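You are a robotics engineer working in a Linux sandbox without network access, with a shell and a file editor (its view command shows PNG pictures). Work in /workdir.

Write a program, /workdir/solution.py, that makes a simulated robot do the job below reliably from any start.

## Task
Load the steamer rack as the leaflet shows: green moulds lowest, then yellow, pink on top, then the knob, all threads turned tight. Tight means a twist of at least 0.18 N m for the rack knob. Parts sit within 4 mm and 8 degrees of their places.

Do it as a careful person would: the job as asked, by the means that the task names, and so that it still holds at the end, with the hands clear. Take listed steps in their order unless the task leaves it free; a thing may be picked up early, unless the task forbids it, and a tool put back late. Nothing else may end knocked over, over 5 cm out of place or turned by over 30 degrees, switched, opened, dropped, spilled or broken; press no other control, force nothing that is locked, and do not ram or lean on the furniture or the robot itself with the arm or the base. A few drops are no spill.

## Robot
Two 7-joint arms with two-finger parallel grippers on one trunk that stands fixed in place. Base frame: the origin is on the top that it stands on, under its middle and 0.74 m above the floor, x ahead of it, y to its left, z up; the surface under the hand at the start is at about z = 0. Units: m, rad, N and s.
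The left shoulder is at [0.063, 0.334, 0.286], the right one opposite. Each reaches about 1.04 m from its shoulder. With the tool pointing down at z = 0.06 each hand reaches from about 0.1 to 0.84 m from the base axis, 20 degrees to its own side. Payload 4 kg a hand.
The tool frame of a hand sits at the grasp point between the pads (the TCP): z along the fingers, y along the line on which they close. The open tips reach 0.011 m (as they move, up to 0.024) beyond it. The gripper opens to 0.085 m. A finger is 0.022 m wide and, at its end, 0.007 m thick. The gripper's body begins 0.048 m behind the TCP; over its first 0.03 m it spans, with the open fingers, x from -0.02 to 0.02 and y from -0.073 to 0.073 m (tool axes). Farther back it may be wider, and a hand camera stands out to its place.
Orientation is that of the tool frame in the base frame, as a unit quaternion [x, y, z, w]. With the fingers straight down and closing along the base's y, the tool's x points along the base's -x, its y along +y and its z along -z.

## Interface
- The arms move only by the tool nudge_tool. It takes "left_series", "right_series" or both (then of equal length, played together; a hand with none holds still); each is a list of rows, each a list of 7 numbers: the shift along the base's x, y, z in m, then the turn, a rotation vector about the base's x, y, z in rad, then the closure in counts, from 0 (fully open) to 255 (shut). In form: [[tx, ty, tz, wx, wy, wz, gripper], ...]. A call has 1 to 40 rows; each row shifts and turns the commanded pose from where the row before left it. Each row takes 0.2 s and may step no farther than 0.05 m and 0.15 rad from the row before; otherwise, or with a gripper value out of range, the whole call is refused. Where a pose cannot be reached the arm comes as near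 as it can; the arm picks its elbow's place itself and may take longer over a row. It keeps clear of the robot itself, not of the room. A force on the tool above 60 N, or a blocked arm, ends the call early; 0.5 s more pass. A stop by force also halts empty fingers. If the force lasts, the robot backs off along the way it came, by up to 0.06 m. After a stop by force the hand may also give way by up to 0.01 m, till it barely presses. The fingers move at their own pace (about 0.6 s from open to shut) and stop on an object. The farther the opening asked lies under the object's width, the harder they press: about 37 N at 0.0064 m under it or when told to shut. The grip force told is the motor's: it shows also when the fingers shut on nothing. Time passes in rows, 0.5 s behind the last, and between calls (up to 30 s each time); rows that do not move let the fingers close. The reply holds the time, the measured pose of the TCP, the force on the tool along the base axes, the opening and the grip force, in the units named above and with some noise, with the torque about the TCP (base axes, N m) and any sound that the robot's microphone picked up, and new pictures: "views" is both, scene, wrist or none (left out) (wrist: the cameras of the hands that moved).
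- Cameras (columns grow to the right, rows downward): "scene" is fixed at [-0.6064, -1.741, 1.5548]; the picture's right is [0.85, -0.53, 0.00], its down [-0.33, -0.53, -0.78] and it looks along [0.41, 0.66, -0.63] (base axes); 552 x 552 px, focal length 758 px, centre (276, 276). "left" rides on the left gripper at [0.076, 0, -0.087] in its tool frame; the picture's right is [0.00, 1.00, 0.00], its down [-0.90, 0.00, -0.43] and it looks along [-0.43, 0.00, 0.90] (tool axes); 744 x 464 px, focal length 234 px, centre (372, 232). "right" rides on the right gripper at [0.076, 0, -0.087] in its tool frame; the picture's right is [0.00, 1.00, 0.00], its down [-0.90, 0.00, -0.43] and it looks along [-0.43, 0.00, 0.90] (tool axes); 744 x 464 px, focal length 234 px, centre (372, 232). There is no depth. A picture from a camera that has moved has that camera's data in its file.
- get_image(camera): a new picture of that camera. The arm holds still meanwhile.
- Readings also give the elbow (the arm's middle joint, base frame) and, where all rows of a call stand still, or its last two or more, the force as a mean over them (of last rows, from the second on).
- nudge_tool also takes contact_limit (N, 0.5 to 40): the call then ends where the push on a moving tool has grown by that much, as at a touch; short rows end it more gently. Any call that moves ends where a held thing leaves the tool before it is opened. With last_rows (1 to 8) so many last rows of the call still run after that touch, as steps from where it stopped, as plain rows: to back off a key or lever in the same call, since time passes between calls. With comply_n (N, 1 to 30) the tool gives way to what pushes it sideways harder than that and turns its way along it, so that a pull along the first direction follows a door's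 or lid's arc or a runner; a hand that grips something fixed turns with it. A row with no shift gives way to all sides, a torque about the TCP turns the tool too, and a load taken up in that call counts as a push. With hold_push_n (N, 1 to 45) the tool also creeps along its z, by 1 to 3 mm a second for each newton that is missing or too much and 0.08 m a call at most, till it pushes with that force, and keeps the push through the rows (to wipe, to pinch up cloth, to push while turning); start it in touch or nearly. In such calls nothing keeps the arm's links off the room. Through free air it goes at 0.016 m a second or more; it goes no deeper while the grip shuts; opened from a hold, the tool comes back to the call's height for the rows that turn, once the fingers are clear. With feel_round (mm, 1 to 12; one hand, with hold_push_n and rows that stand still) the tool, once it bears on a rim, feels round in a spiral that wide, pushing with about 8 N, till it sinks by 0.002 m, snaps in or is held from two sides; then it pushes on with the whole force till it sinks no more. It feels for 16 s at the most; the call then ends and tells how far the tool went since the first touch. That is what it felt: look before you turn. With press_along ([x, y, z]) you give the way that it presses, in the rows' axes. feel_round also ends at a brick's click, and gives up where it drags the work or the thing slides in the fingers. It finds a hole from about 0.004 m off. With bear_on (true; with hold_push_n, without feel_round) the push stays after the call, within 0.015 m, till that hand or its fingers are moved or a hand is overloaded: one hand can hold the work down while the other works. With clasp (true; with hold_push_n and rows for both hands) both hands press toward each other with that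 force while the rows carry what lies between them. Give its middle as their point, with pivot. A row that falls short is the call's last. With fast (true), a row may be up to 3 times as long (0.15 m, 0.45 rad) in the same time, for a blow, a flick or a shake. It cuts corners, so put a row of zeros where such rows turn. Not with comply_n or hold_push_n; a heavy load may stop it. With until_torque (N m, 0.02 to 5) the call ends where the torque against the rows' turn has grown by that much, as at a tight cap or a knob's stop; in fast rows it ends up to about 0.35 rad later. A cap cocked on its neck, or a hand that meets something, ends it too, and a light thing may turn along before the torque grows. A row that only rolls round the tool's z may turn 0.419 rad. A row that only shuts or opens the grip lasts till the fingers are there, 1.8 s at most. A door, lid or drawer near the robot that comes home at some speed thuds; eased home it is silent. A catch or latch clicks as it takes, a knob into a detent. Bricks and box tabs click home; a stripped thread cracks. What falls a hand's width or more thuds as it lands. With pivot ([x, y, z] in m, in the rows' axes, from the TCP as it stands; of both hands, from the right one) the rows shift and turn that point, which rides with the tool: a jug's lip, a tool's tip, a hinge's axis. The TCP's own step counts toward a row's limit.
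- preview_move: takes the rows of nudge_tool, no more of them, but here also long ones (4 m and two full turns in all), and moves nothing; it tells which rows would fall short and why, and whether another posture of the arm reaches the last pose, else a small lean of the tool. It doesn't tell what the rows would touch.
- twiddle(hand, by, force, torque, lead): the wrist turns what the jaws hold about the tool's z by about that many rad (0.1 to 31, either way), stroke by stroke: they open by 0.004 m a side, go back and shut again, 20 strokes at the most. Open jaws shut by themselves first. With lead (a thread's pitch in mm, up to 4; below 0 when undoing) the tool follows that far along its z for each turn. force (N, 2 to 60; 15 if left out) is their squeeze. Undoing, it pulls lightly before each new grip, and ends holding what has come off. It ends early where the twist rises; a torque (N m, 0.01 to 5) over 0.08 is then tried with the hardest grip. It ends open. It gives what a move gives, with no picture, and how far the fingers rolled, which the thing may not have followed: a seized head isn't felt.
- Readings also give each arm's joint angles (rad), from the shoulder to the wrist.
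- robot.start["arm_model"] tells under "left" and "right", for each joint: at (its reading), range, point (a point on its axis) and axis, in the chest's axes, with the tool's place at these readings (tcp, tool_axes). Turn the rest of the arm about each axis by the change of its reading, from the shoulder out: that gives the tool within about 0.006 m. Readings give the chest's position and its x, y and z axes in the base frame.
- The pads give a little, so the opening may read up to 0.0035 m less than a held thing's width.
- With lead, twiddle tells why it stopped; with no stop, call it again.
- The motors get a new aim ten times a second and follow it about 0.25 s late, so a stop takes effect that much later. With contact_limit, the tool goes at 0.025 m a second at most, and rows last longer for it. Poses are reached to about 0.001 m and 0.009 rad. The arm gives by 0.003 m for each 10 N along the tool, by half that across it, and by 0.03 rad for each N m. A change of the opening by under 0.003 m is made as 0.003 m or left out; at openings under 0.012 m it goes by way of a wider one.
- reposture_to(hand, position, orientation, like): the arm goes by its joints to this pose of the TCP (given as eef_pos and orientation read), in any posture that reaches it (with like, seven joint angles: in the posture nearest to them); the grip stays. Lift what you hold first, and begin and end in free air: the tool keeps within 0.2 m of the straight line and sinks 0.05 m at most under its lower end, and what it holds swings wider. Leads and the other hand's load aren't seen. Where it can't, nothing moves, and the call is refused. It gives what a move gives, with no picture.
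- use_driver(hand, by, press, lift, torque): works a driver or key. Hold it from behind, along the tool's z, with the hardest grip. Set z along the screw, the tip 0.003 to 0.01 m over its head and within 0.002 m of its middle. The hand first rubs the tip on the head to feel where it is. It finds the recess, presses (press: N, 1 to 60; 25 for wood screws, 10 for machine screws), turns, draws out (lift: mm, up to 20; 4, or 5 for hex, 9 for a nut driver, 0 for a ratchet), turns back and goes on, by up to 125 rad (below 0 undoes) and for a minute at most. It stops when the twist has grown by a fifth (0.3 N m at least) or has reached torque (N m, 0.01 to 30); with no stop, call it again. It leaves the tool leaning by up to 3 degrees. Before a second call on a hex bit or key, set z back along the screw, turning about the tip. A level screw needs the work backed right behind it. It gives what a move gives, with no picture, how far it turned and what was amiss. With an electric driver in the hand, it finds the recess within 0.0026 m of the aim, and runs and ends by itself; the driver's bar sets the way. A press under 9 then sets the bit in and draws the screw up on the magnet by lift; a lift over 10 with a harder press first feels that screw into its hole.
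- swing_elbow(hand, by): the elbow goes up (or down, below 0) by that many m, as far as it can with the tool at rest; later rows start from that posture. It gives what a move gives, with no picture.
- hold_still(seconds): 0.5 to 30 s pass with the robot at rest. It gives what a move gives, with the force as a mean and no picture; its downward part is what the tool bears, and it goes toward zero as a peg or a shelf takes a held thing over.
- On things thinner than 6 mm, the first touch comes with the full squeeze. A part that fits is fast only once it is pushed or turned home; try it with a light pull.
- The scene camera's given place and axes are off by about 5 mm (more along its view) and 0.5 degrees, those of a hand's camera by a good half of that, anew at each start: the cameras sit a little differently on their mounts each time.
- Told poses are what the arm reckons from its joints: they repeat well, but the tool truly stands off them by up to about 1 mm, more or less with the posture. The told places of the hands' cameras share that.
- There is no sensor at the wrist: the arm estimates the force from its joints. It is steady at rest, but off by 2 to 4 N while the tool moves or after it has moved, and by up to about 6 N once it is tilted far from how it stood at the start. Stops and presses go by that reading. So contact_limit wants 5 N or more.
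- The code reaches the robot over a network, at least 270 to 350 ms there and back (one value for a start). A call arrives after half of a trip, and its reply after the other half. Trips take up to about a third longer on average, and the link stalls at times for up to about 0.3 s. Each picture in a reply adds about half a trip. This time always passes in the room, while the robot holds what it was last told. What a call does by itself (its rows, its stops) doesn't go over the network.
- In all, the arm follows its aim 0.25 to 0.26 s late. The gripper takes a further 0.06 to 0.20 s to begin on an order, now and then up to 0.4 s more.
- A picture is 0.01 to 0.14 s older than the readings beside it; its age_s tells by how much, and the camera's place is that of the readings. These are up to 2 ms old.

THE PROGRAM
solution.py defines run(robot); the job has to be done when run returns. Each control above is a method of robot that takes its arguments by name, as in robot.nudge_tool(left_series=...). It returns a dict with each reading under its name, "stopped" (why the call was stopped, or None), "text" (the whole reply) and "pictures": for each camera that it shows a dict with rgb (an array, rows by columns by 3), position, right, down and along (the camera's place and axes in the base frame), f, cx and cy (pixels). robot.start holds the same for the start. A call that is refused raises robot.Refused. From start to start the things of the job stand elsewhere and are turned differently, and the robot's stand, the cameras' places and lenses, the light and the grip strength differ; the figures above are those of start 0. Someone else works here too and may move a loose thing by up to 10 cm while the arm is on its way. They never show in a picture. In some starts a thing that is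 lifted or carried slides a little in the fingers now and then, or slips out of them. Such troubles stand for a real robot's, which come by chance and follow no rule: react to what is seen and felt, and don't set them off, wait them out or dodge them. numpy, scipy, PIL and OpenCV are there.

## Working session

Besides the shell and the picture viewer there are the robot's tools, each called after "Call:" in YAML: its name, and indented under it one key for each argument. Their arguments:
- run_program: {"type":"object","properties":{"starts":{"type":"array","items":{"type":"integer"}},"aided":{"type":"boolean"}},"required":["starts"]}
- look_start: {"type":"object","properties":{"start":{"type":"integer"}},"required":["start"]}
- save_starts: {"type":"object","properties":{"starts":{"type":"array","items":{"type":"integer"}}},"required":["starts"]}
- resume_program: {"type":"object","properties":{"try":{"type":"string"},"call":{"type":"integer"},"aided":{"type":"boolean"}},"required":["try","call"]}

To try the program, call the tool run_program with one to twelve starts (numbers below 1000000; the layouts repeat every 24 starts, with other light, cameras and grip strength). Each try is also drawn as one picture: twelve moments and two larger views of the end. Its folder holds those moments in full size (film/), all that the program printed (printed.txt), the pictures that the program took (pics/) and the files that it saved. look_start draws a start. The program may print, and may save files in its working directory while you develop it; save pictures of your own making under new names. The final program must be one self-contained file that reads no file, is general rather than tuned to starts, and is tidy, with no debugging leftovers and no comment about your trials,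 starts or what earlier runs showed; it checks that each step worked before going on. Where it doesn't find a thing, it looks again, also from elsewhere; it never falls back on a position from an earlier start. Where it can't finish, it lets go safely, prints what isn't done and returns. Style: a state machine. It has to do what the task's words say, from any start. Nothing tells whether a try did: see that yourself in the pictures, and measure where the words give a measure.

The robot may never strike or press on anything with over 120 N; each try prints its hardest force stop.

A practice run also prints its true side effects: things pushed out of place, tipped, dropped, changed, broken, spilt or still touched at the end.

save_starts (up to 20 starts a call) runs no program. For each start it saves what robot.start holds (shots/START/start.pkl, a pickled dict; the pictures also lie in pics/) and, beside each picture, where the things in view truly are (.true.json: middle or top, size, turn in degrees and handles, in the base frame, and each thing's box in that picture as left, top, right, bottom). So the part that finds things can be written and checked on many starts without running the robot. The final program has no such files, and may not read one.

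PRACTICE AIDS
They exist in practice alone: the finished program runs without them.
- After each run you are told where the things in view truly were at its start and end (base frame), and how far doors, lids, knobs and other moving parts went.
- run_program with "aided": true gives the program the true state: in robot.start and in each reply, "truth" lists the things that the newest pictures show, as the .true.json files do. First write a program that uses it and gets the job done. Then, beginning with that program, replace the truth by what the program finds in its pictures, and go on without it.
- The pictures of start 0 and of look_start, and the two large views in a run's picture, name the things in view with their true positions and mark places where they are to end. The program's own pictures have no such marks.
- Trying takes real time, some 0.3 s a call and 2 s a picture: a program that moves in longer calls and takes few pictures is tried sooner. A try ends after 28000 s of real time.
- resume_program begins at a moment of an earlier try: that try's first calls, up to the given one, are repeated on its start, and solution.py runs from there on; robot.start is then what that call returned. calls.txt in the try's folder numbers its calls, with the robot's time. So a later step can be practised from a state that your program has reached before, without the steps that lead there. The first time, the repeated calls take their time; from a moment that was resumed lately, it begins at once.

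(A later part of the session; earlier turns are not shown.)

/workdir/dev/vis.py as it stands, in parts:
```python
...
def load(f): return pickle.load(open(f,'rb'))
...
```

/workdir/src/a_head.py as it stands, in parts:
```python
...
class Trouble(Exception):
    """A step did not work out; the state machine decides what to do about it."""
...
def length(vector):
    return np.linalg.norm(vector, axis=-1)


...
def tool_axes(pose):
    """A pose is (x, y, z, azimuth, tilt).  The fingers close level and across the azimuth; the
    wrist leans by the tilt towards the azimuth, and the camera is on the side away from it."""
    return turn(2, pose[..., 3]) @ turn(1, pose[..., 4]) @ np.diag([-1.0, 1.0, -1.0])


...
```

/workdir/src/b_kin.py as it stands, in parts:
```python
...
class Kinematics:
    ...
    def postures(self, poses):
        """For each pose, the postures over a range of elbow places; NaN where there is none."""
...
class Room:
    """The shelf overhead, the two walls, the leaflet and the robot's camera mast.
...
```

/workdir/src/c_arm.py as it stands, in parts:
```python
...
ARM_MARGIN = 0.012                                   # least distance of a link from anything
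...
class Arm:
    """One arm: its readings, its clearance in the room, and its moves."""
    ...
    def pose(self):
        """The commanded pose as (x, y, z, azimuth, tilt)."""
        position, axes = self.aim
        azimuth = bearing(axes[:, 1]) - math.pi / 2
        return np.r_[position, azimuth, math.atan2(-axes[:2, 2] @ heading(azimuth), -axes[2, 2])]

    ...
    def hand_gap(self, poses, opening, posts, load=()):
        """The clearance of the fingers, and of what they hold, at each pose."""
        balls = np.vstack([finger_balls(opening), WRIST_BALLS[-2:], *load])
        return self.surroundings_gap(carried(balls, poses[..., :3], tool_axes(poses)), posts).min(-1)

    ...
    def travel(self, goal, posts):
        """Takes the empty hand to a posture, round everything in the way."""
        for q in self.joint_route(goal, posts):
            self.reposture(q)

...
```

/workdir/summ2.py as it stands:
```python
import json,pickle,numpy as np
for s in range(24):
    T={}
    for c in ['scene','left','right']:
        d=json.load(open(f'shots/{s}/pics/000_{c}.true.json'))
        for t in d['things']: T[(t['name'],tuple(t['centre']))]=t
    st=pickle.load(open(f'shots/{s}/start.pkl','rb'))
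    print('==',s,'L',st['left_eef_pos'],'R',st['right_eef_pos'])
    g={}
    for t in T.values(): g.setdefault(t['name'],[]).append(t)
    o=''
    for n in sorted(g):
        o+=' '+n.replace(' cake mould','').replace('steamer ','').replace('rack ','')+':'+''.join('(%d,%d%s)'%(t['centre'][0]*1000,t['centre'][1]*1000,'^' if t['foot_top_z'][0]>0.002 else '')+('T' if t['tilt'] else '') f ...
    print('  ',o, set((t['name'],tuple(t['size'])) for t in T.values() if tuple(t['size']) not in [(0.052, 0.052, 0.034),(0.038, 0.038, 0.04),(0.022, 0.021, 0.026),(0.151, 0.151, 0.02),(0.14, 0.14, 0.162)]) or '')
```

```bash
cd /workdir; cat src/c_arm.py; cat dev/ba1.py; cat dev/vis.py dev/base.py
```

```text
# ------------------------------------------------------------------------------- moving an arm

ARM_MARGIN = 0.012                                   # least distance of a link from anything
JOINT_MARGIN = 0.22                                  # least angle left to a joint limit


class Arm:
    """One arm: its readings, its clearance in the room, and its moves."""

    def __init__(self, robot, side, readings, room):
        self.robot, self.side, self.readings, self.room = robot, side, readings, room
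        self.kin = Kinematics(robot.start["arm_model"][side], np.array(robot.start["chest position"]))
        self.column = (*self.kin.shoulder[:2], 0.05, 0, 0.34)
        self.other = None
        self.aim = self.position, self.axes          # the commanded pose
        self.closure = 0
        self.mount = np.zeros(6)                     # the camera's true place on its mount
        self.random = np.random.default_rng(0)

    @property
    def q(self):
        return np.array(self.readings[self.side + "_joint angles"])

    @property
    def position(self):
        return np.array(self.readings[self.side + "_eef_pos"])

    @property
    def axes(self):
        return Rotation.from_quat(self.readings[self.side + "_orientation"]).as_matrix()

    @property
    def opening(self):
        return self.readings[self.side + "_opening"]

    @property
    def force(self):
        return np.array(self.readings[self.side + "_contact_force"])

    @property
    def pose(self):
        """The commanded pose as (x, y, z, azimuth, tilt)."""
        position, axes = self.aim
        azimuth = bearing(axes[:, 1]) - math.pi / 2
        return np.r_[position, azimuth, math.atan2(-axes[:2, 2] @ heading(azimuth), -axes[2, 2])]

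    # -- clearance

    def outline(self):
        """A few balls that cover the whole arm as it stands now."""
        links, tcp, tool = self.kin.links(self.q)
        hand = np.vstack([WRIST_BALLS, (0, 0.035, -0.06, 0.045), (0, -0.035, -0.06, 0.045), (0, 0, -0.01, 0.055)])
        return np.vstack([links, carried(hand, tcp, tool)])

    def surroundings_gap(self, balls, posts):
        return np.minimum.reduce([self.room.gap(balls), ball_gap(balls, self.other.outline()),
                                  post_gap(balls, [self.column, self.other.column, *posts])])

    def link_gaps(self, q, posts):
        """The clearance of each ball of arm and wrist, from the room and from the arm itself."""
        links, tcp, tool = self.kin.links(q)
        wrist = carried(WRIST_BALLS, tcp, tool)
        gaps = self.surroundings_gap(np.concatenate([links, wrist], -2), [p for p in posts if p[4] > 0.1])
        gaps[..., :8] = np.minimum(gaps[..., :8], links[..., 2] - links[..., 3] - Room.CLUTTER)
        gaps[..., 8:] = np.minimum(gaps[..., 8:], ball_gap(wrist, links[..., :3, :]))
        return gaps

    def ease(self, q, posts):
        """How freely the arm stands: below 0 a margin is broken, 1 and more is ample."""
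        valid = np.isfinite(q).all(-1)
        q = np.nan_to_num(q)
        ease = np.minimum((self.link_gaps(q, posts).min(-1) - ARM_MARGIN) / 0.03,
                          (self.kin.slack(q) - JOINT_MARGIN) / 0.3)
        return np.where(valid, ease, -np.inf)

    def hand_gap(self, poses, opening, posts, load=()):
        """The clearance of the fingers, and of what they hold, at each pose."""
        balls = np.vstack([finger_balls(opening), WRIST_BALLS[-2:], *load])
        return self.surroundings_gap(carried(balls, poses[..., :3], tool_axes(poses)), posts).min(-1)

    def travel_gaps(self, q, posts):
        """Clearances beyond the margins, for the empty hand on its way above the table."""
        _, _, tcp, tool = self.kin.forward(q)
        fingers = carried(finger_balls(self.opening)[::3], tcp, tool)
        hand = np.minimum(self.surroundings_gap(fingers, [p for p in posts if p[4] > Room.CLUTTER]),
                          fingers[..., 2] - fingers[..., 3] - Room.CLUTTER + ARM_MARGIN)
        return np.concatenate([self.link_gaps(q, posts), hand], -1) - ARM_MARGIN

    # -- moves by the joints

    def travel(self, goal, posts):
        """Takes the empty hand to a posture, round everything in the way."""
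        for q in self.joint_route(goal, posts):
            self.reposture(q)

    def joint_route(self, goal, posts):
        way_out, way_in = self.way_clear(self.q, posts), self.way_clear(goal, posts)
        route = way_out[:-1] + self.connect(way_out[-1], way_in[-1], posts) + way_in[-2::-1]
        stops, i = [], 0
        while i < len(route) - 1:
            j = next(j for j in range(len(route) - 1, i, -1)
                     if j == i + 1 or self.passable(route[i], route[j], posts))
            stops += self.split(route[i], route[j])
            i = j
        return stops

    def passable(self, a, b, posts):
        """Whether the straight way between two postures is nowhere tighter than allowed."""
        gaps = self.travel_gaps(np.linspace(a, b, int(np.abs(b - a).max() / 0.04) + 3), posts)
        return (gaps >= np.linspace(np.minimum(gaps[0], 0), np.minimum(gaps[-1], 0), len(gaps)) - 0.003).all()

    def way_clear(self, q, posts):
        """Small steps from a posture that is too near something to one that is not."""
        steps, gaps = [q], self.travel_gaps(q, posts)
        for _ in range(60):
            if gaps.min() >= 0:
                break
            trials = np.clip(steps[-1] + self.random.normal(0, 0.03, (96, 7)), self.kin.low + 0.1, self.kin.high - 0.1)
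            found = self.travel_gaps(trials, posts)
            short = np.minimum(found - 0.003, 0).sum(-1)
            short[(found < np.minimum(gaps, 0) - 0.001).any(-1)] = -np.inf
            if np.isfinite(short.max()):
                steps.append(trials[short.argmax()])
                gaps = found[short.argmax()]
        return steps

    def connect(self, start, goal, posts):
        """A free polyline between two postures: straight, over one detour, or by two random trees."""
        if self.passable(start, goal, posts):
            return [start, goal]
        low, high = self.kin.low + 0.2, self.kin.high - 0.15
        detours = np.clip((start + goal) / 2 + self.random.normal(0, 1, (400, 7))
                          * self.random.uniform(0.1, 0.7, (400, 1)), low, high)
        detours = detours[self.travel_gaps(detours, posts).min(-1) > 0.01]
        for via in detours[np.argsort(length(detours - start) + length(detours - goal))][:40]:
            if self.passable(start, via, posts) and self.passable(via, goal, posts):
                return [start, via, goal]
        trees = [[[start]], [[goal]]]
        for i in range(1500):
            target = self.random.uniform(low, high) if i % 3 == 0 else np.clip(
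                start + self.random.random() * (goal - start) + self.random.normal(0, 0.6, 7), low, high)
            branch = min(trees[i % 2], key=lambda b: length(b[-1] - target))
            new = branch[-1] + (target - branch[-1]) * min(1, 0.7 / length(target - branch[-1]))
            if self.travel_gaps(new, posts).min() < 0 or not self.passable(branch[-1], new, posts):
                continue
            trees[i % 2].append(branch + [new])
            mate = min(trees[1 - i % 2], key=lambda b: length(b[-1] - new))
            if self.passable(new, mate[-1], posts):
                route = branch + [new] + mate[::-1]
                return route[::-1] if i % 2 else route
        raise Trouble(f"no free way for the {self.side} arm")

    def split(self, a, b):
        """Cuts a joint move into pieces along which the tool goes nearly straight."""
        tcp = self.kin.forward(np.linspace(a, b, 9))[2]
        if (length(tcp - np.linspace(tcp[0], tcp[-1], 9)).max() < 0.1
                and tcp[:, 2].min() > min(tcp[0, 2], tcp[-1, 2]) - 0.025 and np.abs(b - a).max() < 2.8):
            return [b]
        return self.split(a, (a + b) / 2) + self.split((a + b) / 2, b)

    def reposture(self, q):
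        _, _, tcp, tool = self.kin.forward(q)
        tool = Rotation.from_matrix(tool)
        self.call(self.robot.reposture_to, hand=self.side, position=tcp.tolist(),
                  orientation=tool.as_quat().tolist(), like=q.tolist())
        self.aim = tcp, tool.as_matrix()
        if self.readings["stopped"] or np.abs(self.q - q).max() > 0.35:
            self.aim = self.position, self.axes
            raise Trouble(f"the {self.side} arm did not get to its posture: {self.readings['stopped']}")

    # -- moves by the tool

    def call(self, control, **arguments):
        try:
            self.readings.update(control(**arguments))
        except self.robot.Refused as refusal:
            raise Trouble(f"the {self.side} arm refused a move: {refusal}") from refusal

    def rows(self, poses):
        positions = np.vstack([self.aim[0], poses[:, :3]])
        axes = np.concatenate([self.aim[1][None], tool_axes(poses)])
        turns = Rotation.from_matrix(axes[1:] @ transposed(axes[:-1])).as_rotvec()
        return [[*map(float, row), self.closure] for row in np.hstack([np.diff(positions, axis=0), turns])]

    def glide(self, *corners, step=0.03, ease=True, **options):
        """Moves the tool through these poses; gives the reason if it was stopped on the way."""
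        corners = np.vstack([self.pose, *corners])
        corners[:, 3] = np.unwrap(corners[:, 3])
        poses = resample(corners, step, 0.13, ease)[1:]
        for piece in np.array_split(poses, math.ceil(len(poses) / 40)):
            self.call(self.robot.nudge_tool, **{self.side + "_series": self.rows(piece)}, **options)
            self.aim = piece[-1, :3], tool_axes(piece[-1])
            if self.readings["stopped"]:
                self.aim = self.position, self.axes
                return self.readings["stopped"]
        return None

    def move(self, *corners, **options):
        """A glide through free air, which has to arrive."""
        stopped = self.glide(*corners, **options)
        if stopped or length(self.position - self.aim[0]) > 0.006:
            self.aim = self.position, self.axes
            raise Trouble(f"the {self.side} hand did not arrive: {stopped or 'it fell short'}")

    def set_opening(self, opening):
        self.closure = int(np.clip(round(255 * (1 - opening / FULLY_OPEN)), 0, 255))
        self.call(self.robot.nudge_tool, **{self.side + "_series": [[0.0] * 6 + [self.closure]]})


import sys; sys.path.insert(0,'dev')
from vis import *
from scipy.optimize import least_squares
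np.set_printoptions(precision=3,suppress=True,linewidth=200)
def tip(w): return 0.011+np.sqrt(0.057**2-(w/2-0.005)**2)-0.0431
V=[load(f'runs/007_start7/x_cal{k}.pkl') for k in range(12)]
mx=np.max([cv2.GaussianBlur(v['rgb'].astype(np.float32).mean(2),(0,0),1) for v in V],0)
cv2.imwrite('pics/mx.png',mx)
free=cv2.erode((mx>100).astype(np.uint8),np.ones((13,13),np.uint8))
free[:255]=1
for v in V:
    v['A']=np.array([v['right'],v['down'],v['along']]).T
    u,_,w=np.linalg.svd(v['A']);v['A']=u@w
    v['g']=cv2.GaussianBlur(v['rgb'].astype(np.float32).mean(2),(0,0),0.7)
def pr(v,P,d):
    A=v['A']@Rot.from_rotvec(d[3:6]).as_matrix(); c=v['position']+v['A']@d[:3]
    q=(P-c)@A; n=q[:,:2]/q[:,2:]
    n=n*(1+d[7]*(n**2).sum(1,keepdims=True))
    return n*v['f']*(1+d[6])+[v['cx']-.5,v['cy']-.5]
# geometry: R, rh, ah, rs, s1,s2,s3, s4r, s4a, zt, bore, zb, bias
G0=np.array([.0755,.023,.047,.003,.0345,.049,.0635,.067,.25,.006,.0057,.024])
def model(G):
    C=[(0,0,G[9],G[0],48,-1),(0,0,G[11],G[10],10,1)]
    for k in range(3):
        a=k*2*np.pi/3
        C.append((G[2]*np.cos(a),G[2]*np.sin(a),G[9],G[1],24,1))
        for r,b in [(G[4],0),(G[5],0),(G[6],0),(G[7],G[8]),(G[7],-G[8])]:
            C.append((r*np.cos(a+np.pi/3+b),r*np.sin(a+np.pi/3+b),G[9],G[3],6,1))
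    P=[];N=[];I=[]
    for i,(x,y,z,r,n,s) in enumerate(C):
        t=np.arange(n)*2*np.pi/n;e=np.c_[np.cos(t),np.sin(t),0*t]
        P.append(e*r+[x,y,z]);N.append(e*s);I+=[0 if i==0 else 1 if i==1 else 2 if n==24 else 3]*n
    return np.vstack(P),np.vstack(N),np.array(I)
def world(G,pl):
    P,N,I=model(G);Ps=[];Ns=[]
    for x,y,a in pl:
        R=Rot.from_rotvec([0,0,a]).as_matrix();Ps.append(P@R.T+[x,y,0]);Ns.append(N@R.T)
    return np.vstack(Ps),np.vstack(Ns),np.tile(I,len(pl))
def meas(v,P,N,d,w):
    uv=pr(v,P,d);T=np.cross([0,0,1],N);t=pr(v,P+T*1e-4,d)-uv;n0=pr(v,P+N*1e-4,d)-uv
    n=np.c_[t[:,1],-t[:,0]];n/=np.linalg.norm(n,axis=1)[:,None];n*=np.sign((n*n0).sum(1))[:,None]
    s=np.arange(-w,w+.01,.5);S=(uv[:,None]+s[None,:,None]*n[:,None]).astype(np.float32)
    pf=cv2.remap(v['g'],S[...,0],S[...,1],cv2.INTER_LINEAR);fr=cv2.remap(free,S[...,0],S[...,1],cv2.INTER_NEAREST).min(1)
    g=pf[:,2:]-pf[:,:-2];k=g[:,1:-1].argmax(1)+1;i=np.arange(len(k))
    a,b,c=g[i,k-1],g[i,k],g[i,k+1];o=s[k+1]+.5*.5*(a-c)/np.minimum(a-2*b+c,-1e-6)
    ok=(fr>0)&(b>12)&(b>=a)&(b>=c)&(((P-v['position'])@v['A'][:,2])>.03)
    vd=P-v['position'];ok&=np.linalg.norm(vd[:,:2],axis=1)<-vd[:,2]*.9
    return np.where(ok)[0],(uv+o[:,None]*n)[ok],n[ok]
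pl=np.array([[.308,.367,0],[.308,.203,0],[.449,.285,0]]);d=np.zeros(8);G=G0.copy()
def solve(mode,ws):
    global pl,d,G,M,per
    for w in ws:
        P,N,I=world(G,pl);M=[meas(v,P,N,d,w) for v in V]
        if w>3: M=[tuple(a[I[m[0]]%2==0] for a in m) for m in M]
        def un(x):
            dd=np.zeros(8);dd[:6]=x[9:15]
            if mode>=2: dd[6:]=x[15:17]
            return x[:9].reshape(3,3),dd,(x[17:29] if mode>=1 else G),(x[29:].reshape(-1,3) if mode>=3 else np.zeros((len(V),3)))
        def res(x):
            p,dd,g,per=un(x);P,_,_=world(g,p)
            return np.concatenate([((pr(v,P[m[0]]+o,dd)-m[1])*m[2]).sum(1) for v,m,o in zip(V,M,per)]+[(x[17:29]-G0)*10,x[15:17]*.01,x[29:]*3000])
        x=np.r_[pl.ravel(),d,G,np.zeros(3*len(V) if mode>=3 else 0)]
        r=least_squares(res,x,loss='soft_l1',f_scale=.3,x_scale=1e-3,max_nfev=25);pl,d,G,per=un(r.x)
        print(mode,w,'n',len(r.fun),'rms',np.sqrt(np.median(r.fun**2)).round(3),'d',d[:3]*1000,np.degrees(d[3:6]),d[6:]*100)
    print(pl*[1000,1000,57.3],G*1000)
solve(0,[8,5,3]);solve(1,[3,2]);solve(2,[2]);solve(3,[2]);print(per.T*1000)
import numpy as np, cv2, pickle, json
from scipy.spatial.transform import Rotation as Rot
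def load(f): return pickle.load(open(f,'rb'))
def proj(p,P):
    d=np.asarray(P)-p['position']
    z=d@p['along']
    return np.stack([p['cx']+p['f']*(d@p['right'])/z, p['cy']+p['f']*(d@p['down'])/z],-1)
def rect(p,o,ex,ey,xr,yr,res,grid=0.01,gamma=1.0,off=0.5):
    xs=np.arange(xr[0],xr[1],res); ys=np.arange(yr[0],yr[1],res)
    X,Y=np.meshgrid(xs,ys)
    P=np.asarray(o)+X[...,None]*np.asarray(ex)+Y[...,None]*np.asarray(ey)
    uv=(proj(p,P)-off).astype(np.float32)
    im=cv2.remap(np.asarray(p['rgb']),uv[...,0],uv[...,1],cv2.INTER_CUBIC)
    im=(255*(im/255.)**gamma).astype(np.uint8)
    im=np.ascontiguousarray(im[...,::-1])
    if grid:
        ov=im.copy()
        for g in np.arange(np.ceil(xr[0]/grid),xr[1]/grid):
            c=int(round((g*grid-xr[0])/res)); cv2.line(ov,(c,0),(c,im.shape[0]),(255,255,0) if g%5 else (0,0,255),1)
            if g%2==0: cv2.putText(im,str(int(round(g*grid*1000))),(c-10,12),0,0.4,(0,0,255),1);cv2.putText(ov,str(int(round(g*grid*1000))),(c-10,12),0,0.4,(0,0,255),1)
        for g in np.arange(np.ceil(yr[0]/grid),yr[1]/grid):
            c=int(round((g*grid-yr[0])/res)); cv2.line(ov,(0,c),(im.shape[1],c),(255,255,0) if g%5 else (0,0,255),1)
            if g%2==0: cv2.putText(im,str(int(round(g*grid*1000))),(0,c),0,0.4,(0,0,255),1);cv2.putText(ov,str(int(round(g*grid*1000))),(0,c),0,0.4,(0,0,255),1)
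        im=cv2.addWeighted(im,0.7,ov,0.3,0)
    return im
import numpy as np, math, os, sys, time, json, pickle
from scipy.spatial.transform import Rotation as Rot
import cv2

DOWN=np.diag([-1.0,1.0,-1.0])
def Rz(a): return Rot.from_rotvec([0,0,a]).as_matrix()
def Ry(a): return Rot.from_rotvec([0,a,0]).as_matrix()
def Rx(a): return Rot.from_rotvec([a,0,0]).as_matrix()
CAM=np.array([0.076,0,-0.087])
class X:
    def __init__(s,robot):
        s.r=robot; s.last=robot.start; s.g={'left':0,'right':0}; s.n=0
    def pose(s,h):
        return np.array(s.last[h+'_eef_pos']),Rot.from_quat(s.last[h+'_orientation']).as_matrix()
    def rows(s,h,p,R,step=0.045,astep=0.14):
        p0,R0=s.pose(h)
        d=np.array(p)-p0; w=Rot.from_matrix(R@R0.T).as_rotvec()
        n=max(1,int(math.ceil(max(np.linalg.norm(d)/step,np.linalg.norm(w)/astep))))
        return [list(d/n)+list(w/n)+[s.g[h]]]*n
    def go(s,h,p,R=None,step=0.045,**kw):
        if R is None: R=s.pose(h)[1]
        rows=s.rows(h,p,R,step)
        for i in range(0,len(rows),40):
            s.last=s.r.nudge_tool(**{h+'_series':rows[i:i+40]},**kw)
        p1,R1=s.pose(h)
        print(h,'go',np.round(p,4),'err',np.round((p1-p)*1000,1),round(np.degrees(Rot.from_matrix(R@R1.T).magnitude()),2),'stop',s.last['stopped'],'F',s.last[h+'_contact_force'],'q',s.last[h+'_joint angles'],'el',s.last[h+'_elbow'],'t',s.last['t'])
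        return s.last
    def grip(s,h,g):
        s.g[h]=g
        s.last=s.r.nudge_tool(**{h+'_series':[[0,0,0,0,0,0,g]]})
        print(h,'grip',g,s.last[h+'_opening'],s.last[h+'_finger_force'],'F',s.last[h+'_contact_force'],s.last[h+'_eef_pos'],'t',s.last['t'])
    def pic(s,c,name):
        r=s.r.get_image(camera=c)
        p=r['pictures'][c]
        d=dict(p); d['truth']=r.get('truth'); d['read']={k:v for k,v in s.last.items() if k not in('pictures','truth')}
        pickle.dump(d,open(f'x_{name}.pkl','wb'))
        cv2.imwrite(f'x_{name}.png',np.asarray(p['rgb'])[...,::-1])
        return r

def tool(psi,th):
    """hand leaning by th toward azimuth psi (the way from TCP to wrist), camera on the far/top side"""
    return Rz(psi)@Ry(th)@DOWN
```

View /workdir/start0/pics/000_scene.png

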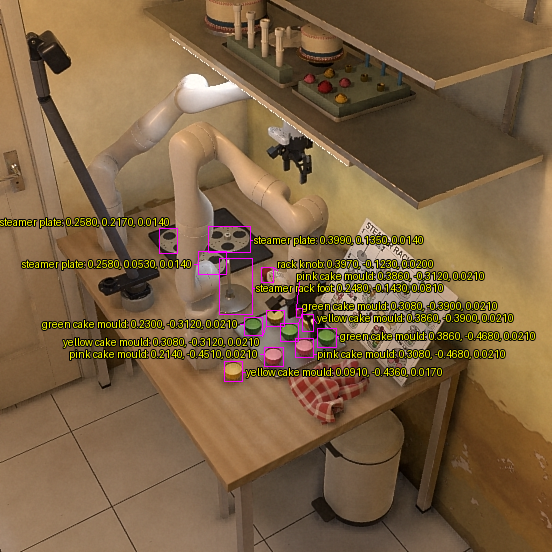

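```bash
cd /workdir; ls runs/004_start7 runs/005_start7 runs/007_start7; cat dev/mont.py; python summ2.py | head -80; cat runs/004_start7/printed.txt | cut -c1-250 | head -40
```

```text
runs/004_start7:
calls.txt
film
film.png
pics
printed.txt
solution.py
x_knob.pkl
x_knob.png
x_leaf0.pkl
x_leaf0.png
x_leaf1.pkl
x_leaf1.png
x_leaf2.pkl
x_leaf2.png
x_plate.pkl
x_plate.png
x_plate2.pkl
x_plate2.png
x_rod.pkl
x_rod.png
x_rod2.pkl
x_rod2.png
x_rod3.pkl
x_rod3.png
x_sc1.pkl
x_sc1.png
x_sc2.pkl
x_sc2.png
x_spacer.pkl
x_spacer.png
x_tray.pkl
x_tray.png
x_tray2.pkl
x_tray2.png

runs/005_start7:
calls.txt
film
film.png
pics
printed.txt
solution.py
x_back0.pkl
x_back0.png
x_front0.pkl
x_front0.png
x_front100.pkl
x_front100.png
x_front185.pkl
x_front185.png
x_sc.pkl
x_sc.png
x_self100.pkl
x_self100.png
x_self185.pkl
x_self185.png
x_self255.pkl
x_self255.png
x_side0.pkl
x_side0.png
x_side185.pkl
x_side185.png
x_sideB.pkl
x_sideB.png

runs/007_start7:
calls.txt
film
film.png
pics
printed.txt
solution.py
x_cal0.pkl
x_cal0.png
x_cal1.pkl
x_cal1.png
x_cal10.pkl
x_cal10.png
x_cal11.pkl
x_cal11.png
x_cal2.pkl
x_cal2.png
x_cal3.pkl
x_cal3.png
x_cal4.pkl
x_cal4.png
x_cal5.pkl
x_cal5.png
x_cal6.pkl
x_cal6.png
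x_cal7.pkl
x_cal7.png
x_cal8.pkl
x_cal8.png
x_cal9.pkl
x_cal9.png
x_sc.pkl
x_sc.png
import sys
from PIL import Image
# usage: mont.py out cols scale file[:x0,y0,x1,y1] ...
out,cols,sc=sys.argv[1],int(sys.argv[2]),float(sys.argv[3])
ims=[]
for a in sys.argv[4:]:
    f,*b=a.split(':'); im=Image.open(f).convert('RGB')
    if b: im=im.crop(tuple(int(v) for v in b[0].split(',')))
    ims.append(im.resize((int(im.width*sc),int(im.height*sc)),Image.BICUBIC if sc>=1 else Image.LANCZOS))
w=max(i.width for i in ims);h=max(i.height for i in ims)
M=Image.new('RGB',(w*cols,h*((len(ims)+cols-1)//cols)))
for k,i in enumerate(ims): M.paste(i,((k%cols)*w,(k//cols)*h))
M.save(out)
== 0 L [0.5401, -0.0615, 0.3208] R [0.1637, -0.6576, 0.3336]
    green:(308,-390^)(230,-312^)(386,-468^) pink:(214,-451^)(308,-468^)(386,-312^) knob:(397,-123) spacer:(371,358)(434,363) plate:(258,217^)(258,53^)(399,135^) foot:(248,-143) yellow:(91,-436)(308,-312^)(386,-390^) 
== 1 L [0.5403, -0.0596, 0.31] R [0.2064, -0.3144, 0.3461]
    green:(258,-440^)(186,-341^)(336,-518^) pink:(-12,-425)(258,-518^)(336,-362^) knob:(372,-223) spacer:(409,287)(320,287) plate:(196,164^)(196,0^)(337,82^) foot:(193,-212) yellow:(180,-518^)(258,-362^)(336,-440^) 
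== 2 L [0.5204, 0.1567, 0.2477] R [0.4373, -0.3233, 0.2796]
    green:(241,-235^)(336,-318^) pink:(-3,-230)(258,-318^)(336,-162^) knob:(373,134^) spacer:(230,492)(354,506) leaflet:(497,-348) plate:(208,367^)(208,203^)(349,285^) foot:(239,-14) yellow:(180,-318^)(258,-162^)(336,-240^) {('steamer leaflet', (0.42, 0.193, 0.265))}
== 3 L [0.5435, -0.0082, 0.2851] R [0.4085, -0.6261, 0.3096]
    green:(358,-440^)(261,-350^)(436,-518^) pink:(280,-440^)(358,-518^)(436,-362^) knob:(451,-188) spacer:(469,189^)(512,294) plate:(292,166^)(291,2^)(432,83^) foot:(328,-220) yellow:(171,-445)(358,-362^)(436,-440^) 
== 4 L [0.3758, -0.0119, 0.2524] R [0.4047, -0.6096, 0.2506]
    green:(308,-390^)(216,-288^)(386,-468^) pink:(230,-390^)(308,-468^)(386,-312^) knob:(425,-129) spacer:(406,290^)(346,354) plate:(251,221^)(253,57^)(393,140^) foot:(300,-139) yellow:(63,-492)(308,-312^)(386,-390^) 
== 5 L [0.4465, 0.1088, 0.2496] R [0.4575, -0.2927, 0.3274]
    green:(358,-240^)(280,-162^)(436,-318^) pink:(162,-307)(358,-318^)(436,-162^) knob:(426,158^) spacer:(408,516)(438,402^) plate:(308,367^)(308,203^)(449,285^) foot:(401,1) yellow:(173,-211)(358,-162^)(451,-236^) 
== 6 L [0.4419, 0.1271, 0.2808] R [0.4379, -0.322, 0.2709]
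    green:(258,-240^)(181,-185^)(336,-318^) pink:(59,-204)(258,-318^)(336,-162^) knob:(352,138^) spacer:(370,534)(353,480) plate:(208,367^)(208,203^)(349,285^) foot:(190,4) yellow:(-19,-250)(258,-162^)(336,-240^) 
== 7 L [0.4336, 0.154, 0.2838] R [0.4638, -0.2835, 0.3029]
    green:(358,-240^)(280,-162^)(452,-311^) pink:(272,-235^)(358,-318^)(459,-154^) knob:(463,165^) spacer:(358,537)(504,497) plate:(308,367^)(308,203^)(449,285^) foot:(404,1) yellow:(280,-318^)(358,-162^)(436,-240^) 
== 8 L [0.45, 0.0947, 0.2995] R [0.4703, -0.2721, 0.2943]
    green:(358,-240^)(270,-159^)(436,-318^) pink:(280,-240^)(358,-318^)(436,-162^) knob:(455,168^) spacer:(403,537)(490,431^) plate:(292,364^)(299,200^)(436,287^) foot:(404,-5) yellow:(157,-282)(358,-162^)(436,-240^) 
== 9 L [0.376, -0.0013, 0.2712] R [0.463, -0.4976, 0.2818]
    green:(358,-440^)(280,-362^)(436,-518^) pink:(195,-498)(358,-518^)(436,-362^) knob:(448,-16^) spacer:(439,256^)(465,215^) plate:(267,164^)(289,1^)(418,101^) foot:(377,-216) yellow:(280,-518^)(358,-362^)(436,-440^) 
== 10 L [0.5434, -0.0059, 0.314] R [0.4322, -0.4805, 0.3201]
    green:(358,-440^)(285,-349^)(436,-518^) pink:(259,-462^)(358,-518^)(461,-368^) knob:(447,-57^) spacer:(418,233^)(474,210^) plate:(290,168^)(292,4^)(432,87^) foot:(296,-196) yellow:(175,-413)(358,-362^)(436,-440^) 
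== 11 L [0.5396, -0.0651, 0.3301] R [0.3381, -0.4971, 0.3193]
    green:(308,-390^)(212,-293^)(386,-468^) pink:(230,-390^)(308,-468^)(386,-312^) knob:(427,-158) spacer:(393,332)(372,259^) plate:(254,215^)(252,51^)(394,130^) foot:(286,-156) yellow:(230,-468^)(308,-312^)(386,-390^) 
== 12 L [0.5306, 0.1184, 0.3023] R [0.423, -0.18, 0.2895]
    green:(371,-237^)(294,-158^)(448,-316^) pink:(184,-212)(370,-315^)(450,-160^) knob:(463,165^) spacer:(446,415^)(412,490) plate:(308,367^)(308,203^)(449,285^) foot:(291,6) yellow:(89,-232)(372,-159^)(449,-238^) 
== 13 L [0.4379, 0.1398, 0.2917] R [0.5251, -0.2761, 0.2237]
    green:(358,-240^)(280,-162^)(436,-318^) pink:(167,-240)(358,-318^)(460,-137^) knob:(418,137^) spacer:(390,422^)(440,521) plate:(274,364^)(273,200^)(414,282^) foot:(419,7) yellow:(201,-349)(358,-162^)(436,-240^) 
== 14 L [0.5302, 0.1206, 0.3062] R [0.488, -0.2402, 0.2948]
    green:(358,-240^)(286,-184^)(436,-318^) pink:(163,-303)(358,-318^)(436,-162^) knob:(463,165^) spacer:(476,544)(474,429^) plate:(308,367^)(308,203^)(449,285^) foot:(402,-4) yellow:(280,-318^)(358,-162^)(436,-240^) 
== 15 L [0.3762, -0.0265, 0.2717] R [0.4122, -0.6311, 0.2488]
    green:(322,-382^)(219,-300^)(399,-461^) pink:(245,-374^)(321,-460^)(400,-305^) knob:(427,-106) spacer:(392,242^)(335,363) plate:(258,217^)(258,53^)(399,135^) foot:(307,-163) yellow:(124,-425)(322,-304^)(400,-383^) 
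== 16 L [0.5381, -0.0745, 0.2952] R [0.4736, -0.5846, 0.2809]
    green:(367,-432^)(288,-356^)(446,-509^) pink:(155,-528)(368,-510^)(444,-353^) knob:(433,-42^) spacer:(274,316)(423,324) plate:(280,161^)(279,-3^)(421,78^) foot:(304,-205) yellow:(150,-426)(366,-354^)(445,-431^) 
== 17 L [0.4489, 0.0959, 0.2226] R [0.4637, -0.2839, 0.2924]
    green:(268,-237^)(343,-318^) pink:(65,-235)(265,-315^)(371,-153^) knob:(365,137^) spacer:(377,531)(385,440^) leaflet:(521,-380) plate:(208,367^)(208,203^)(349,285^) foot:(256,0) yellow:(186,-239^)(271,-159^)(346,-240^) {('steamer leaflet', (0.42, 0.193, 0.265))}
== 18 L [0.5175, 0.166, 0.2486] R [0.4573, -0.294, 0.2762]
    green:(369,-235^)(289,-159^)(448,-312^) pink:(291,-237^)(370,-313^)(445,-156^) knob:(420,164^) spacer:(429,499)(279,513) leaflet:(618,-314) plate:(303,361^)(297,197^)(441,274^) foot:(377,2) yellow:(367,-157^)(447,-234^) {('steamer leaflet', (0.42, 0.193, 0.265))}
== 19 L [0.5267, 0.1344, 0.2235] R [0.4834, -0.2483, 0.2805]
    green:(358,-240^)(280,-162^)(436,-318^) pink:(175,-265)(358,-318^)(454,-147^) knob:(443,166^) spacer:(455,556)(492,407^) plate:(308,367^)(308,203^)(449,285^) foot:(405,-6) yellow:(280,-318^)(358,-162^)(436,-240^) 
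== 20 L [0.5242, 0.1427, 0.2236] R [0.4774, -0.3275, 0.2446]
    green:(308,-240^)(386,-318^) mould tray:(308,-240) pink:(230,-240^)(308,-318^)(386,-162^) knob:(384,162^) spacer:(279,511)(394,384^) leaflet:(562,-320) plate:(258,367^)(258,203^)(399,285^) foot:(261,6) yellow:(308,-162^)(407,-241^) {('mould tray', (0.25, 0.25, 0.013)), ('steamer leaflet', (0.42, 0.193, 0.265))}
== 21 L [0.5434, -0.0075, 0.3167] R [0.2939, -0.4577, 0.3272]
    green:(308,-390^)(230,-312^)(386,-468^) pink:(230,-390^)(308,-468^)(402,-287^) knob:(413,15^) spacer:(472,371)(305,345) plate:(258,217^)(258,53^)(399,135^) foot:(298,-157) yellow:(107,-460)(308,-312^)(386,-390^) 
== 22 L [0.5173, 0.1642, 0.2242] R [0.3175, -0.2015, 0.3427]
    green:(358,-240^)(280,-162^)(436,-318^) pink:(166,-319)(358,-318^)(436,-162^) knob:(434,166^) spacer:(463,389^)(484,436^) plate:(284,373^)(280,209^)(423,287^) foot:(418,-11) yellow:(280,-318^)(358,-162^)(436,-240^) 
== 23 L [0.5343, 0.0997, 0.2244] R [0.4476, -0.3082, 0.3383]
    green:(358,-240^)(258,-180^)(461,-312^) pink:(358,-318^)(436,-162^) knob:(452,158^) spacer:(327,498)(497,488) leaflet:(611,-309) plate:(298,361^)(297,197^)(439,279^) foot:(426,-26) yellow:(289,-275^)(358,-162^)(436,-240^) {('steamer leaflet', (0.42, 0.193, 0.265))}
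/workdir/runs/004_start7 ['.link', 'solution.py', 'printed.txt', 'pics'] 3.13.15 (main, Aug  5 2026, 12:25:43) [GCC 15.3.0]
[{'name': 'steamer rack foot', 'centre': [0.404, 0.001, 0.081], 'size': [0.14, 0.14, 0.162], 'yaw': -52.0, 'tilt': 0, 'foot_top_z': [0.0, 0.162]}, {'name': 'steamer plate', 'centre': [0.308, 0.367, 0.014], 'size': [0.151, 0.151, 0.02], 'yaw': -90.0, 
right go [ 0.5  -0.31  0.28] err [ 0.1  0.1 -0.5] 0.24 stop None F [0.3, 0.2, 0.2] q [-1.018, 0.815, -1.852, 2.508, 1.974, 1.23, 1.244] t 3.2
right go [ 0.52 -0.21  0.27] err [-0.1  0.7  0.6] 0.19 stop None F [0.6, -0.4, -0.8] q [-0.501, 0.735, -1.583, 2.391, 1.936, 1.374, 1.023] t 5.2
right go [ 0.52 -0.41  0.27] err [ 0.   0.6 -0.6] 0.24 stop None F [0.4, 0.3, -0.6] q [-1.374, 0.99, -1.824, 2.443, 2.075, 0.995, 1.588] t 8.4
taken
right go [ 0.4  -0.31  0.25] err [0.  0.  0.4] 0.36 stop None F [-0.4, 0.6, 0.3] q [-0.929, 0.766, -1.716, 1.874, 0.77, 1.449, 2.185] t 12.1
right go [ 0.39 -0.24  0.1 ] err [-0.3 -0.5 -0.3] 0.36 stop None F [0.0, -1.0, -0.4] q [-0.574, 0.909, -1.36, 2.117, 1.051, 1.087, 1.801] t 14.9
right go [ 0.39 -0.3   0.28] err [ 0.2 -0.9  1.4] 0.2 stop None F [-0.8, 0.4, -1.1] q [-0.939, 0.726, -1.773, 1.822, 0.709, 1.515, 2.196] t 17.3
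left go [0.45  0.285 0.1  ] err [-0.3  0.5 -0.3] 0.11 stop None F [-1.8, 0.9, 1.4] q [-0.271, 0.56, -0.532, 1.972, 0.419, 0.719, 2.625] t 19.3
left go [0.5   0.285 0.05 ] err [ 0.2 -0.6  0.2] 0.11 stop None F [-1.2, 1.3, 0.7] q [-0.208, 0.731, -0.466, 1.843, 0.494, 0.686, 2.595] t 21.2
left go [0.5   0.285 0.12 ] err [-0.3  0.   0.4] 0.26 stop None F [-1.2, 1.1, 0.8] q [-0.258, 0.606, -0.536, 1.787, 0.398, 0.855, 2.677] t 23.0
left go [0.463 0.165 0.07 ] err [0.1 0.3 0. ] 0.16 stop None F [-1.8, 1.0, -0.3] q [0.059, 0.682, -0.482, 1.854, 0.457, 0.717, 2.34] t 24.8
left go [0.463 0.165 0.15 ] err [ 0.1 -0.2  0.4] 0.23 stop None F [0.0, 0.5, 0.3] q [0.005, 0.546, -0.555, 1.77, 0.346, 0.923, 2.436] t 26.7
left go [0.504 0.497 0.15 ] err [ 0.6 -1.1 -1. ] 0.36 stop None F [0.1, 0.4, -0.7] q [-0.894, 0.744, -0.909, 1.63, 0.651, 1.096, 2.944] t 29.8
left go [0.504 0.497 0.05 ] err [-0.7  1.1  0.2] 0.16 stop None F [-1.2, 0.1, -0.6] q [-0.841, 0.887, -0.791, 1.721, 0.787, 0.885, 2.847] t 32.1
left go [0.45 0.3  0.25] err [ 0.3 -0.1  0.1] 0.16 stop None F [0.1, -1.0, -0.6] q [-0.674, 0.454, -1.072, 1.73, 0.424, 1.213, 2.634] t 35.0
left go [0.404 0.001 0.25 ] err [-0.4 -0.1 -0.8] 0.36 stop None F [-1.1, 0.6, -1.0] q [0.223, 0.614, -0.93, 1.45, 0.501, 1.328, 1.955] t 37.3
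left go [0.404 0.001 0.18 ] err [0.4 0.4 0.5] 0.26 stop None F [-1.5, 0.6, 1.1] q [0.234, 0.686, -0.883, 1.576, 0.562, 1.154, 1.901] t 38.5
left go [0.48  0.001 0.19 ] err [ 0.3  0.6 -0.5] 0.43 stop None F [0.0, 0.5, -0.8] q [0.218, 0.785, -0.857, 1.34, 0.586, 1.278, 2.051] t 40.2
left go [0.404 0.15  0.22 ] err [-0.1 -1.1  0.3] 0.62 stop None F [-0.7, 0.9, -0.2] q [-0.236, 0.468, -1.018, 1.801, 0.442, 1.115, 2.203] t 43.2
```

```bash
cd /workdir; rm -f pics/z.png; R=runs/004_start7; python dev/mont.py pics/z.png 2 1 $R/x_tray.png $R/x_tray2.png $R/x_plate.png $R/x_knob.png $R/x_spacer.png $R/x_rod.png $R/x_rod2.png $R/x_rod3.png
```

```text
(no output)
```

View /workdir/pics/z.png

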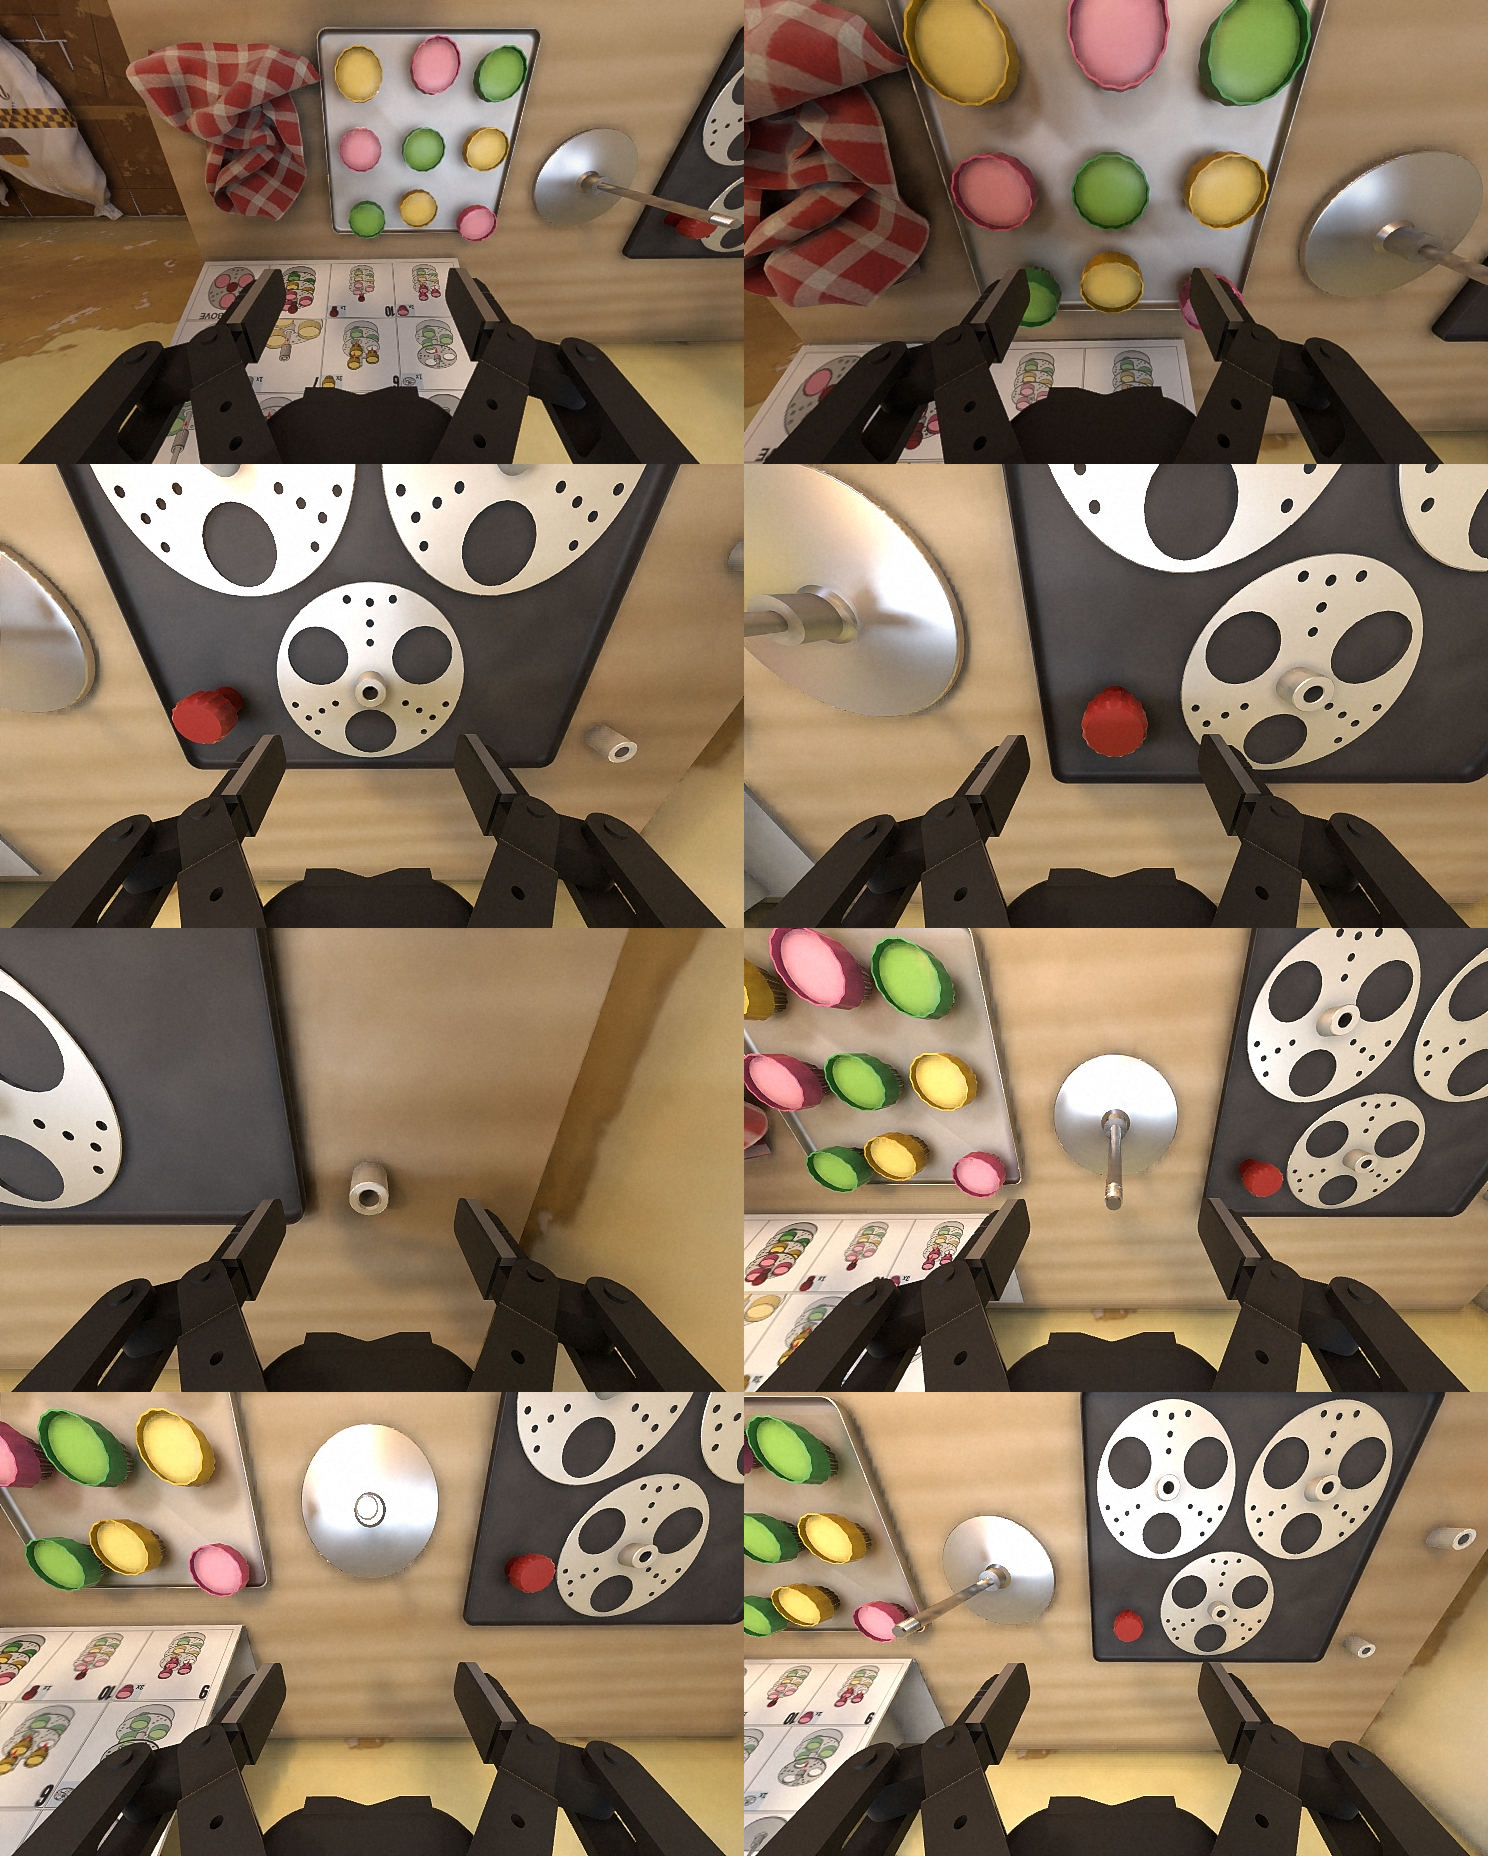

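```bash
cd /workdir; python - <<'E'
import pickle,numpy as np
s=pickle.load(open('shots/1/start.pkl','rb'))
print(s['arm_model']['right']['range'],s['arm_model']['left']['range'])
print([k for k in s])
print(s['text'][:1500])
E
cat >> src/c_arm.py <<'E'
    # -- places to stand

    def stand_at(self, poses, posts, dislike=0.0):
        """Takes the empty hand to the best of these poses: roomy, near, and least disliked."""
        q = self.kin.postures(poses)
        ease = np.minimum(self.ease(q, posts), (self.hand_gap(poses, self.opening, posts)[:, None] - ARM_MARGIN) / 0.03)
        cost = np.reshape(dislike, (-1, 1)) - 2 * np.minimum(ease, 1) + 0.25 * length(np.nan_to_num(q) - self.q)
        cost[ease < 0] = np.inf
        if not np.isfinite(cost.min()):
            raise Trouble(f"the {self.side} arm has no room to stand there")
        self.travel(q[np.unravel_index(cost.argmin(), cost.shape)], posts)

    def stand_over(self, eye, azimuth, posts):
        """Brings the camera to this point, looking down, with the hand near this azimuth."""
        turns = np.radians(np.arange(-180, 180, 15))
        poses = np.array([(0, 0, 0, azimuth + by, tilt) for by in turns for tilt in (0.1, 0.3)])
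        poses[:, :3] = eye - tool_axes(poses) @ CAMERA
        self.stand_at(poses, posts, 2 * np.abs(np.repeat(turns, 2)))

    def park(self, posts):
        """Folds the arm away to its own side of the table."""
        place = (0.24, 0.3, 0.22) if self.side == "left" else (0.0, -0.58, 0.22)
        if length(self.position - place) > 0.02:
            self.stand_at(np.array([(*place, azimuth, 0) for azimuth in np.arange(12) * TAU / 12]), posts)

E
python - <<'E'
import re
s=open('/workdir/src/c_arm.py').read()
s=s.replace("[self.closure]]})\n\n\n    # -- places","[self.closure]]})\n\n    # -- places")
open('/workdir/src/c_arm.py','w').write(s+"\n")
E
cat > dev/t_survey.py <<'E'
import pickle, time
VIEWS = (("right", (0.30, -0.45, 0.36), 180), ("right", (0.30, -0.16, 0.36), -90), ("right", (0.26, -0.30, 0.28), 120),
         ("right", (0.10, -0.60, 0.36), 90), ("right", (-0.18, -0.36, 0.36), 0), ("right", (-0.12, -0.17, 0.36), -60),
         ("left", (0.33, 0.25, 0.36), 180), ("left", (0.32, -0.05, 0.36), 90), ("left", (0.33, 0.15, 0.30), -90), ("left", (0.40, 0.30, 0.30), 0))
def run(robot):
    room = Room(); readings = dict(robot.start)
    arms = {s: Arm(robot, s, readings, room) for s in ("left", "right")}
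    arms["left"].other, arms["right"].other = arms["right"], arms["left"]
    posts = [(0.3, 0, 1.0, 0, ROD_TOP + 0.005)]
    out = []
    arms["left"].park(posts)
    for i, (side, eye, az) in enumerate(VIEWS):
        arm = arms[side]
        t = time.process_time()
        try:
            if i == 6: arms["right"].park(posts)
            arm.stand_over(np.array(eye), math.radians(az), posts)
        except Trouble as e:
            print(i, e); continue
        r = robot.get_image(camera=side)
        out.append(dict(i=i, side=side, picture=r["pictures"][side], truth=r.get("truth"), readings={k: v for k, v in readings.items() if k not in ("pictures", "truth")}))
        print(i, "az", az, round(math.degrees(arm.pose[3])), "t", readings["t"], "cpu", round(time.process_time() - t, 1), end=" | ")
    pickle.dump(out, open("survey.pkl", "wb"))
E
cat src/*.py dev/t_survey.py > solution.py
```

```text
[[-3.05433, 3.05433], [-2.19911, 2.19911], [-3.05433, 3.05433], [0.03491, 2.53073], [-3.05433, 3.05433], [-2.04204, 2.04204], [-3.05433, 3.05433]] [[-3.05433, 3.05433], [-2.19911, 2.19911], [-3.05433, 3.05433], [0.03491, 2.53073], [-3.05433, 3.05433], [-2.04204, 2.04204], [-3.05433, 3.05433]]
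['stopped', 'text', 't', 'left_eef_pos', 'left_orientation', 'left_contact_force', 'left_moment', 'left_opening', 'left_finger_force', 'left_joint angles', 'left_elbow', 'right_eef_pos', 'right_orientation', 'right_contact_force', 'right_moment', 'right_opening', 'right_finger_force', 'right_joint angles', 'right_elbow', 'chest position', 'chest axes', 'pictures', 'arm_model']
t: 0.0
left_eef_pos: [0.5403, -0.0596, 0.31]
left_orientation: [0.0, 1.0, 0.0, 0.0]
left_contact_force: [0.0, 0.0, 0.0]
left_moment: [0.0, 0.0, 0.0]
left_opening: 0.0853
left_finger_force: 0.0
left_joint angles: [0.698, 0.817, 0.066, 0.607, -0.049, 1.719, 2.482]
left_elbow: [0.2991, 0.137, 0.5741]
right_eef_pos: [0.2064, -0.3144, 0.3461]
right_orientation: [0.001, 1.0, 0.0, 0.0]
right_contact_force: [0.0, 0.0, 0.0]
right_moment: [0.0, 0.0, 0.0]
right_opening: 0.0853
right_finger_force: 0.1
right_joint angles: [1.173, -0.552, 0.478, 2.044, 0.244, 1.597, 2.391]
right_elbow: [-0.0191, -0.5339, 0.6461]
chest position: [0.0, -0.0001, 0.2858]
chest axes: [[1.0, -0.0004, 0.0], [0.0004, 1.0, 0.0], [0.0, 0.0, 1.0]]
```

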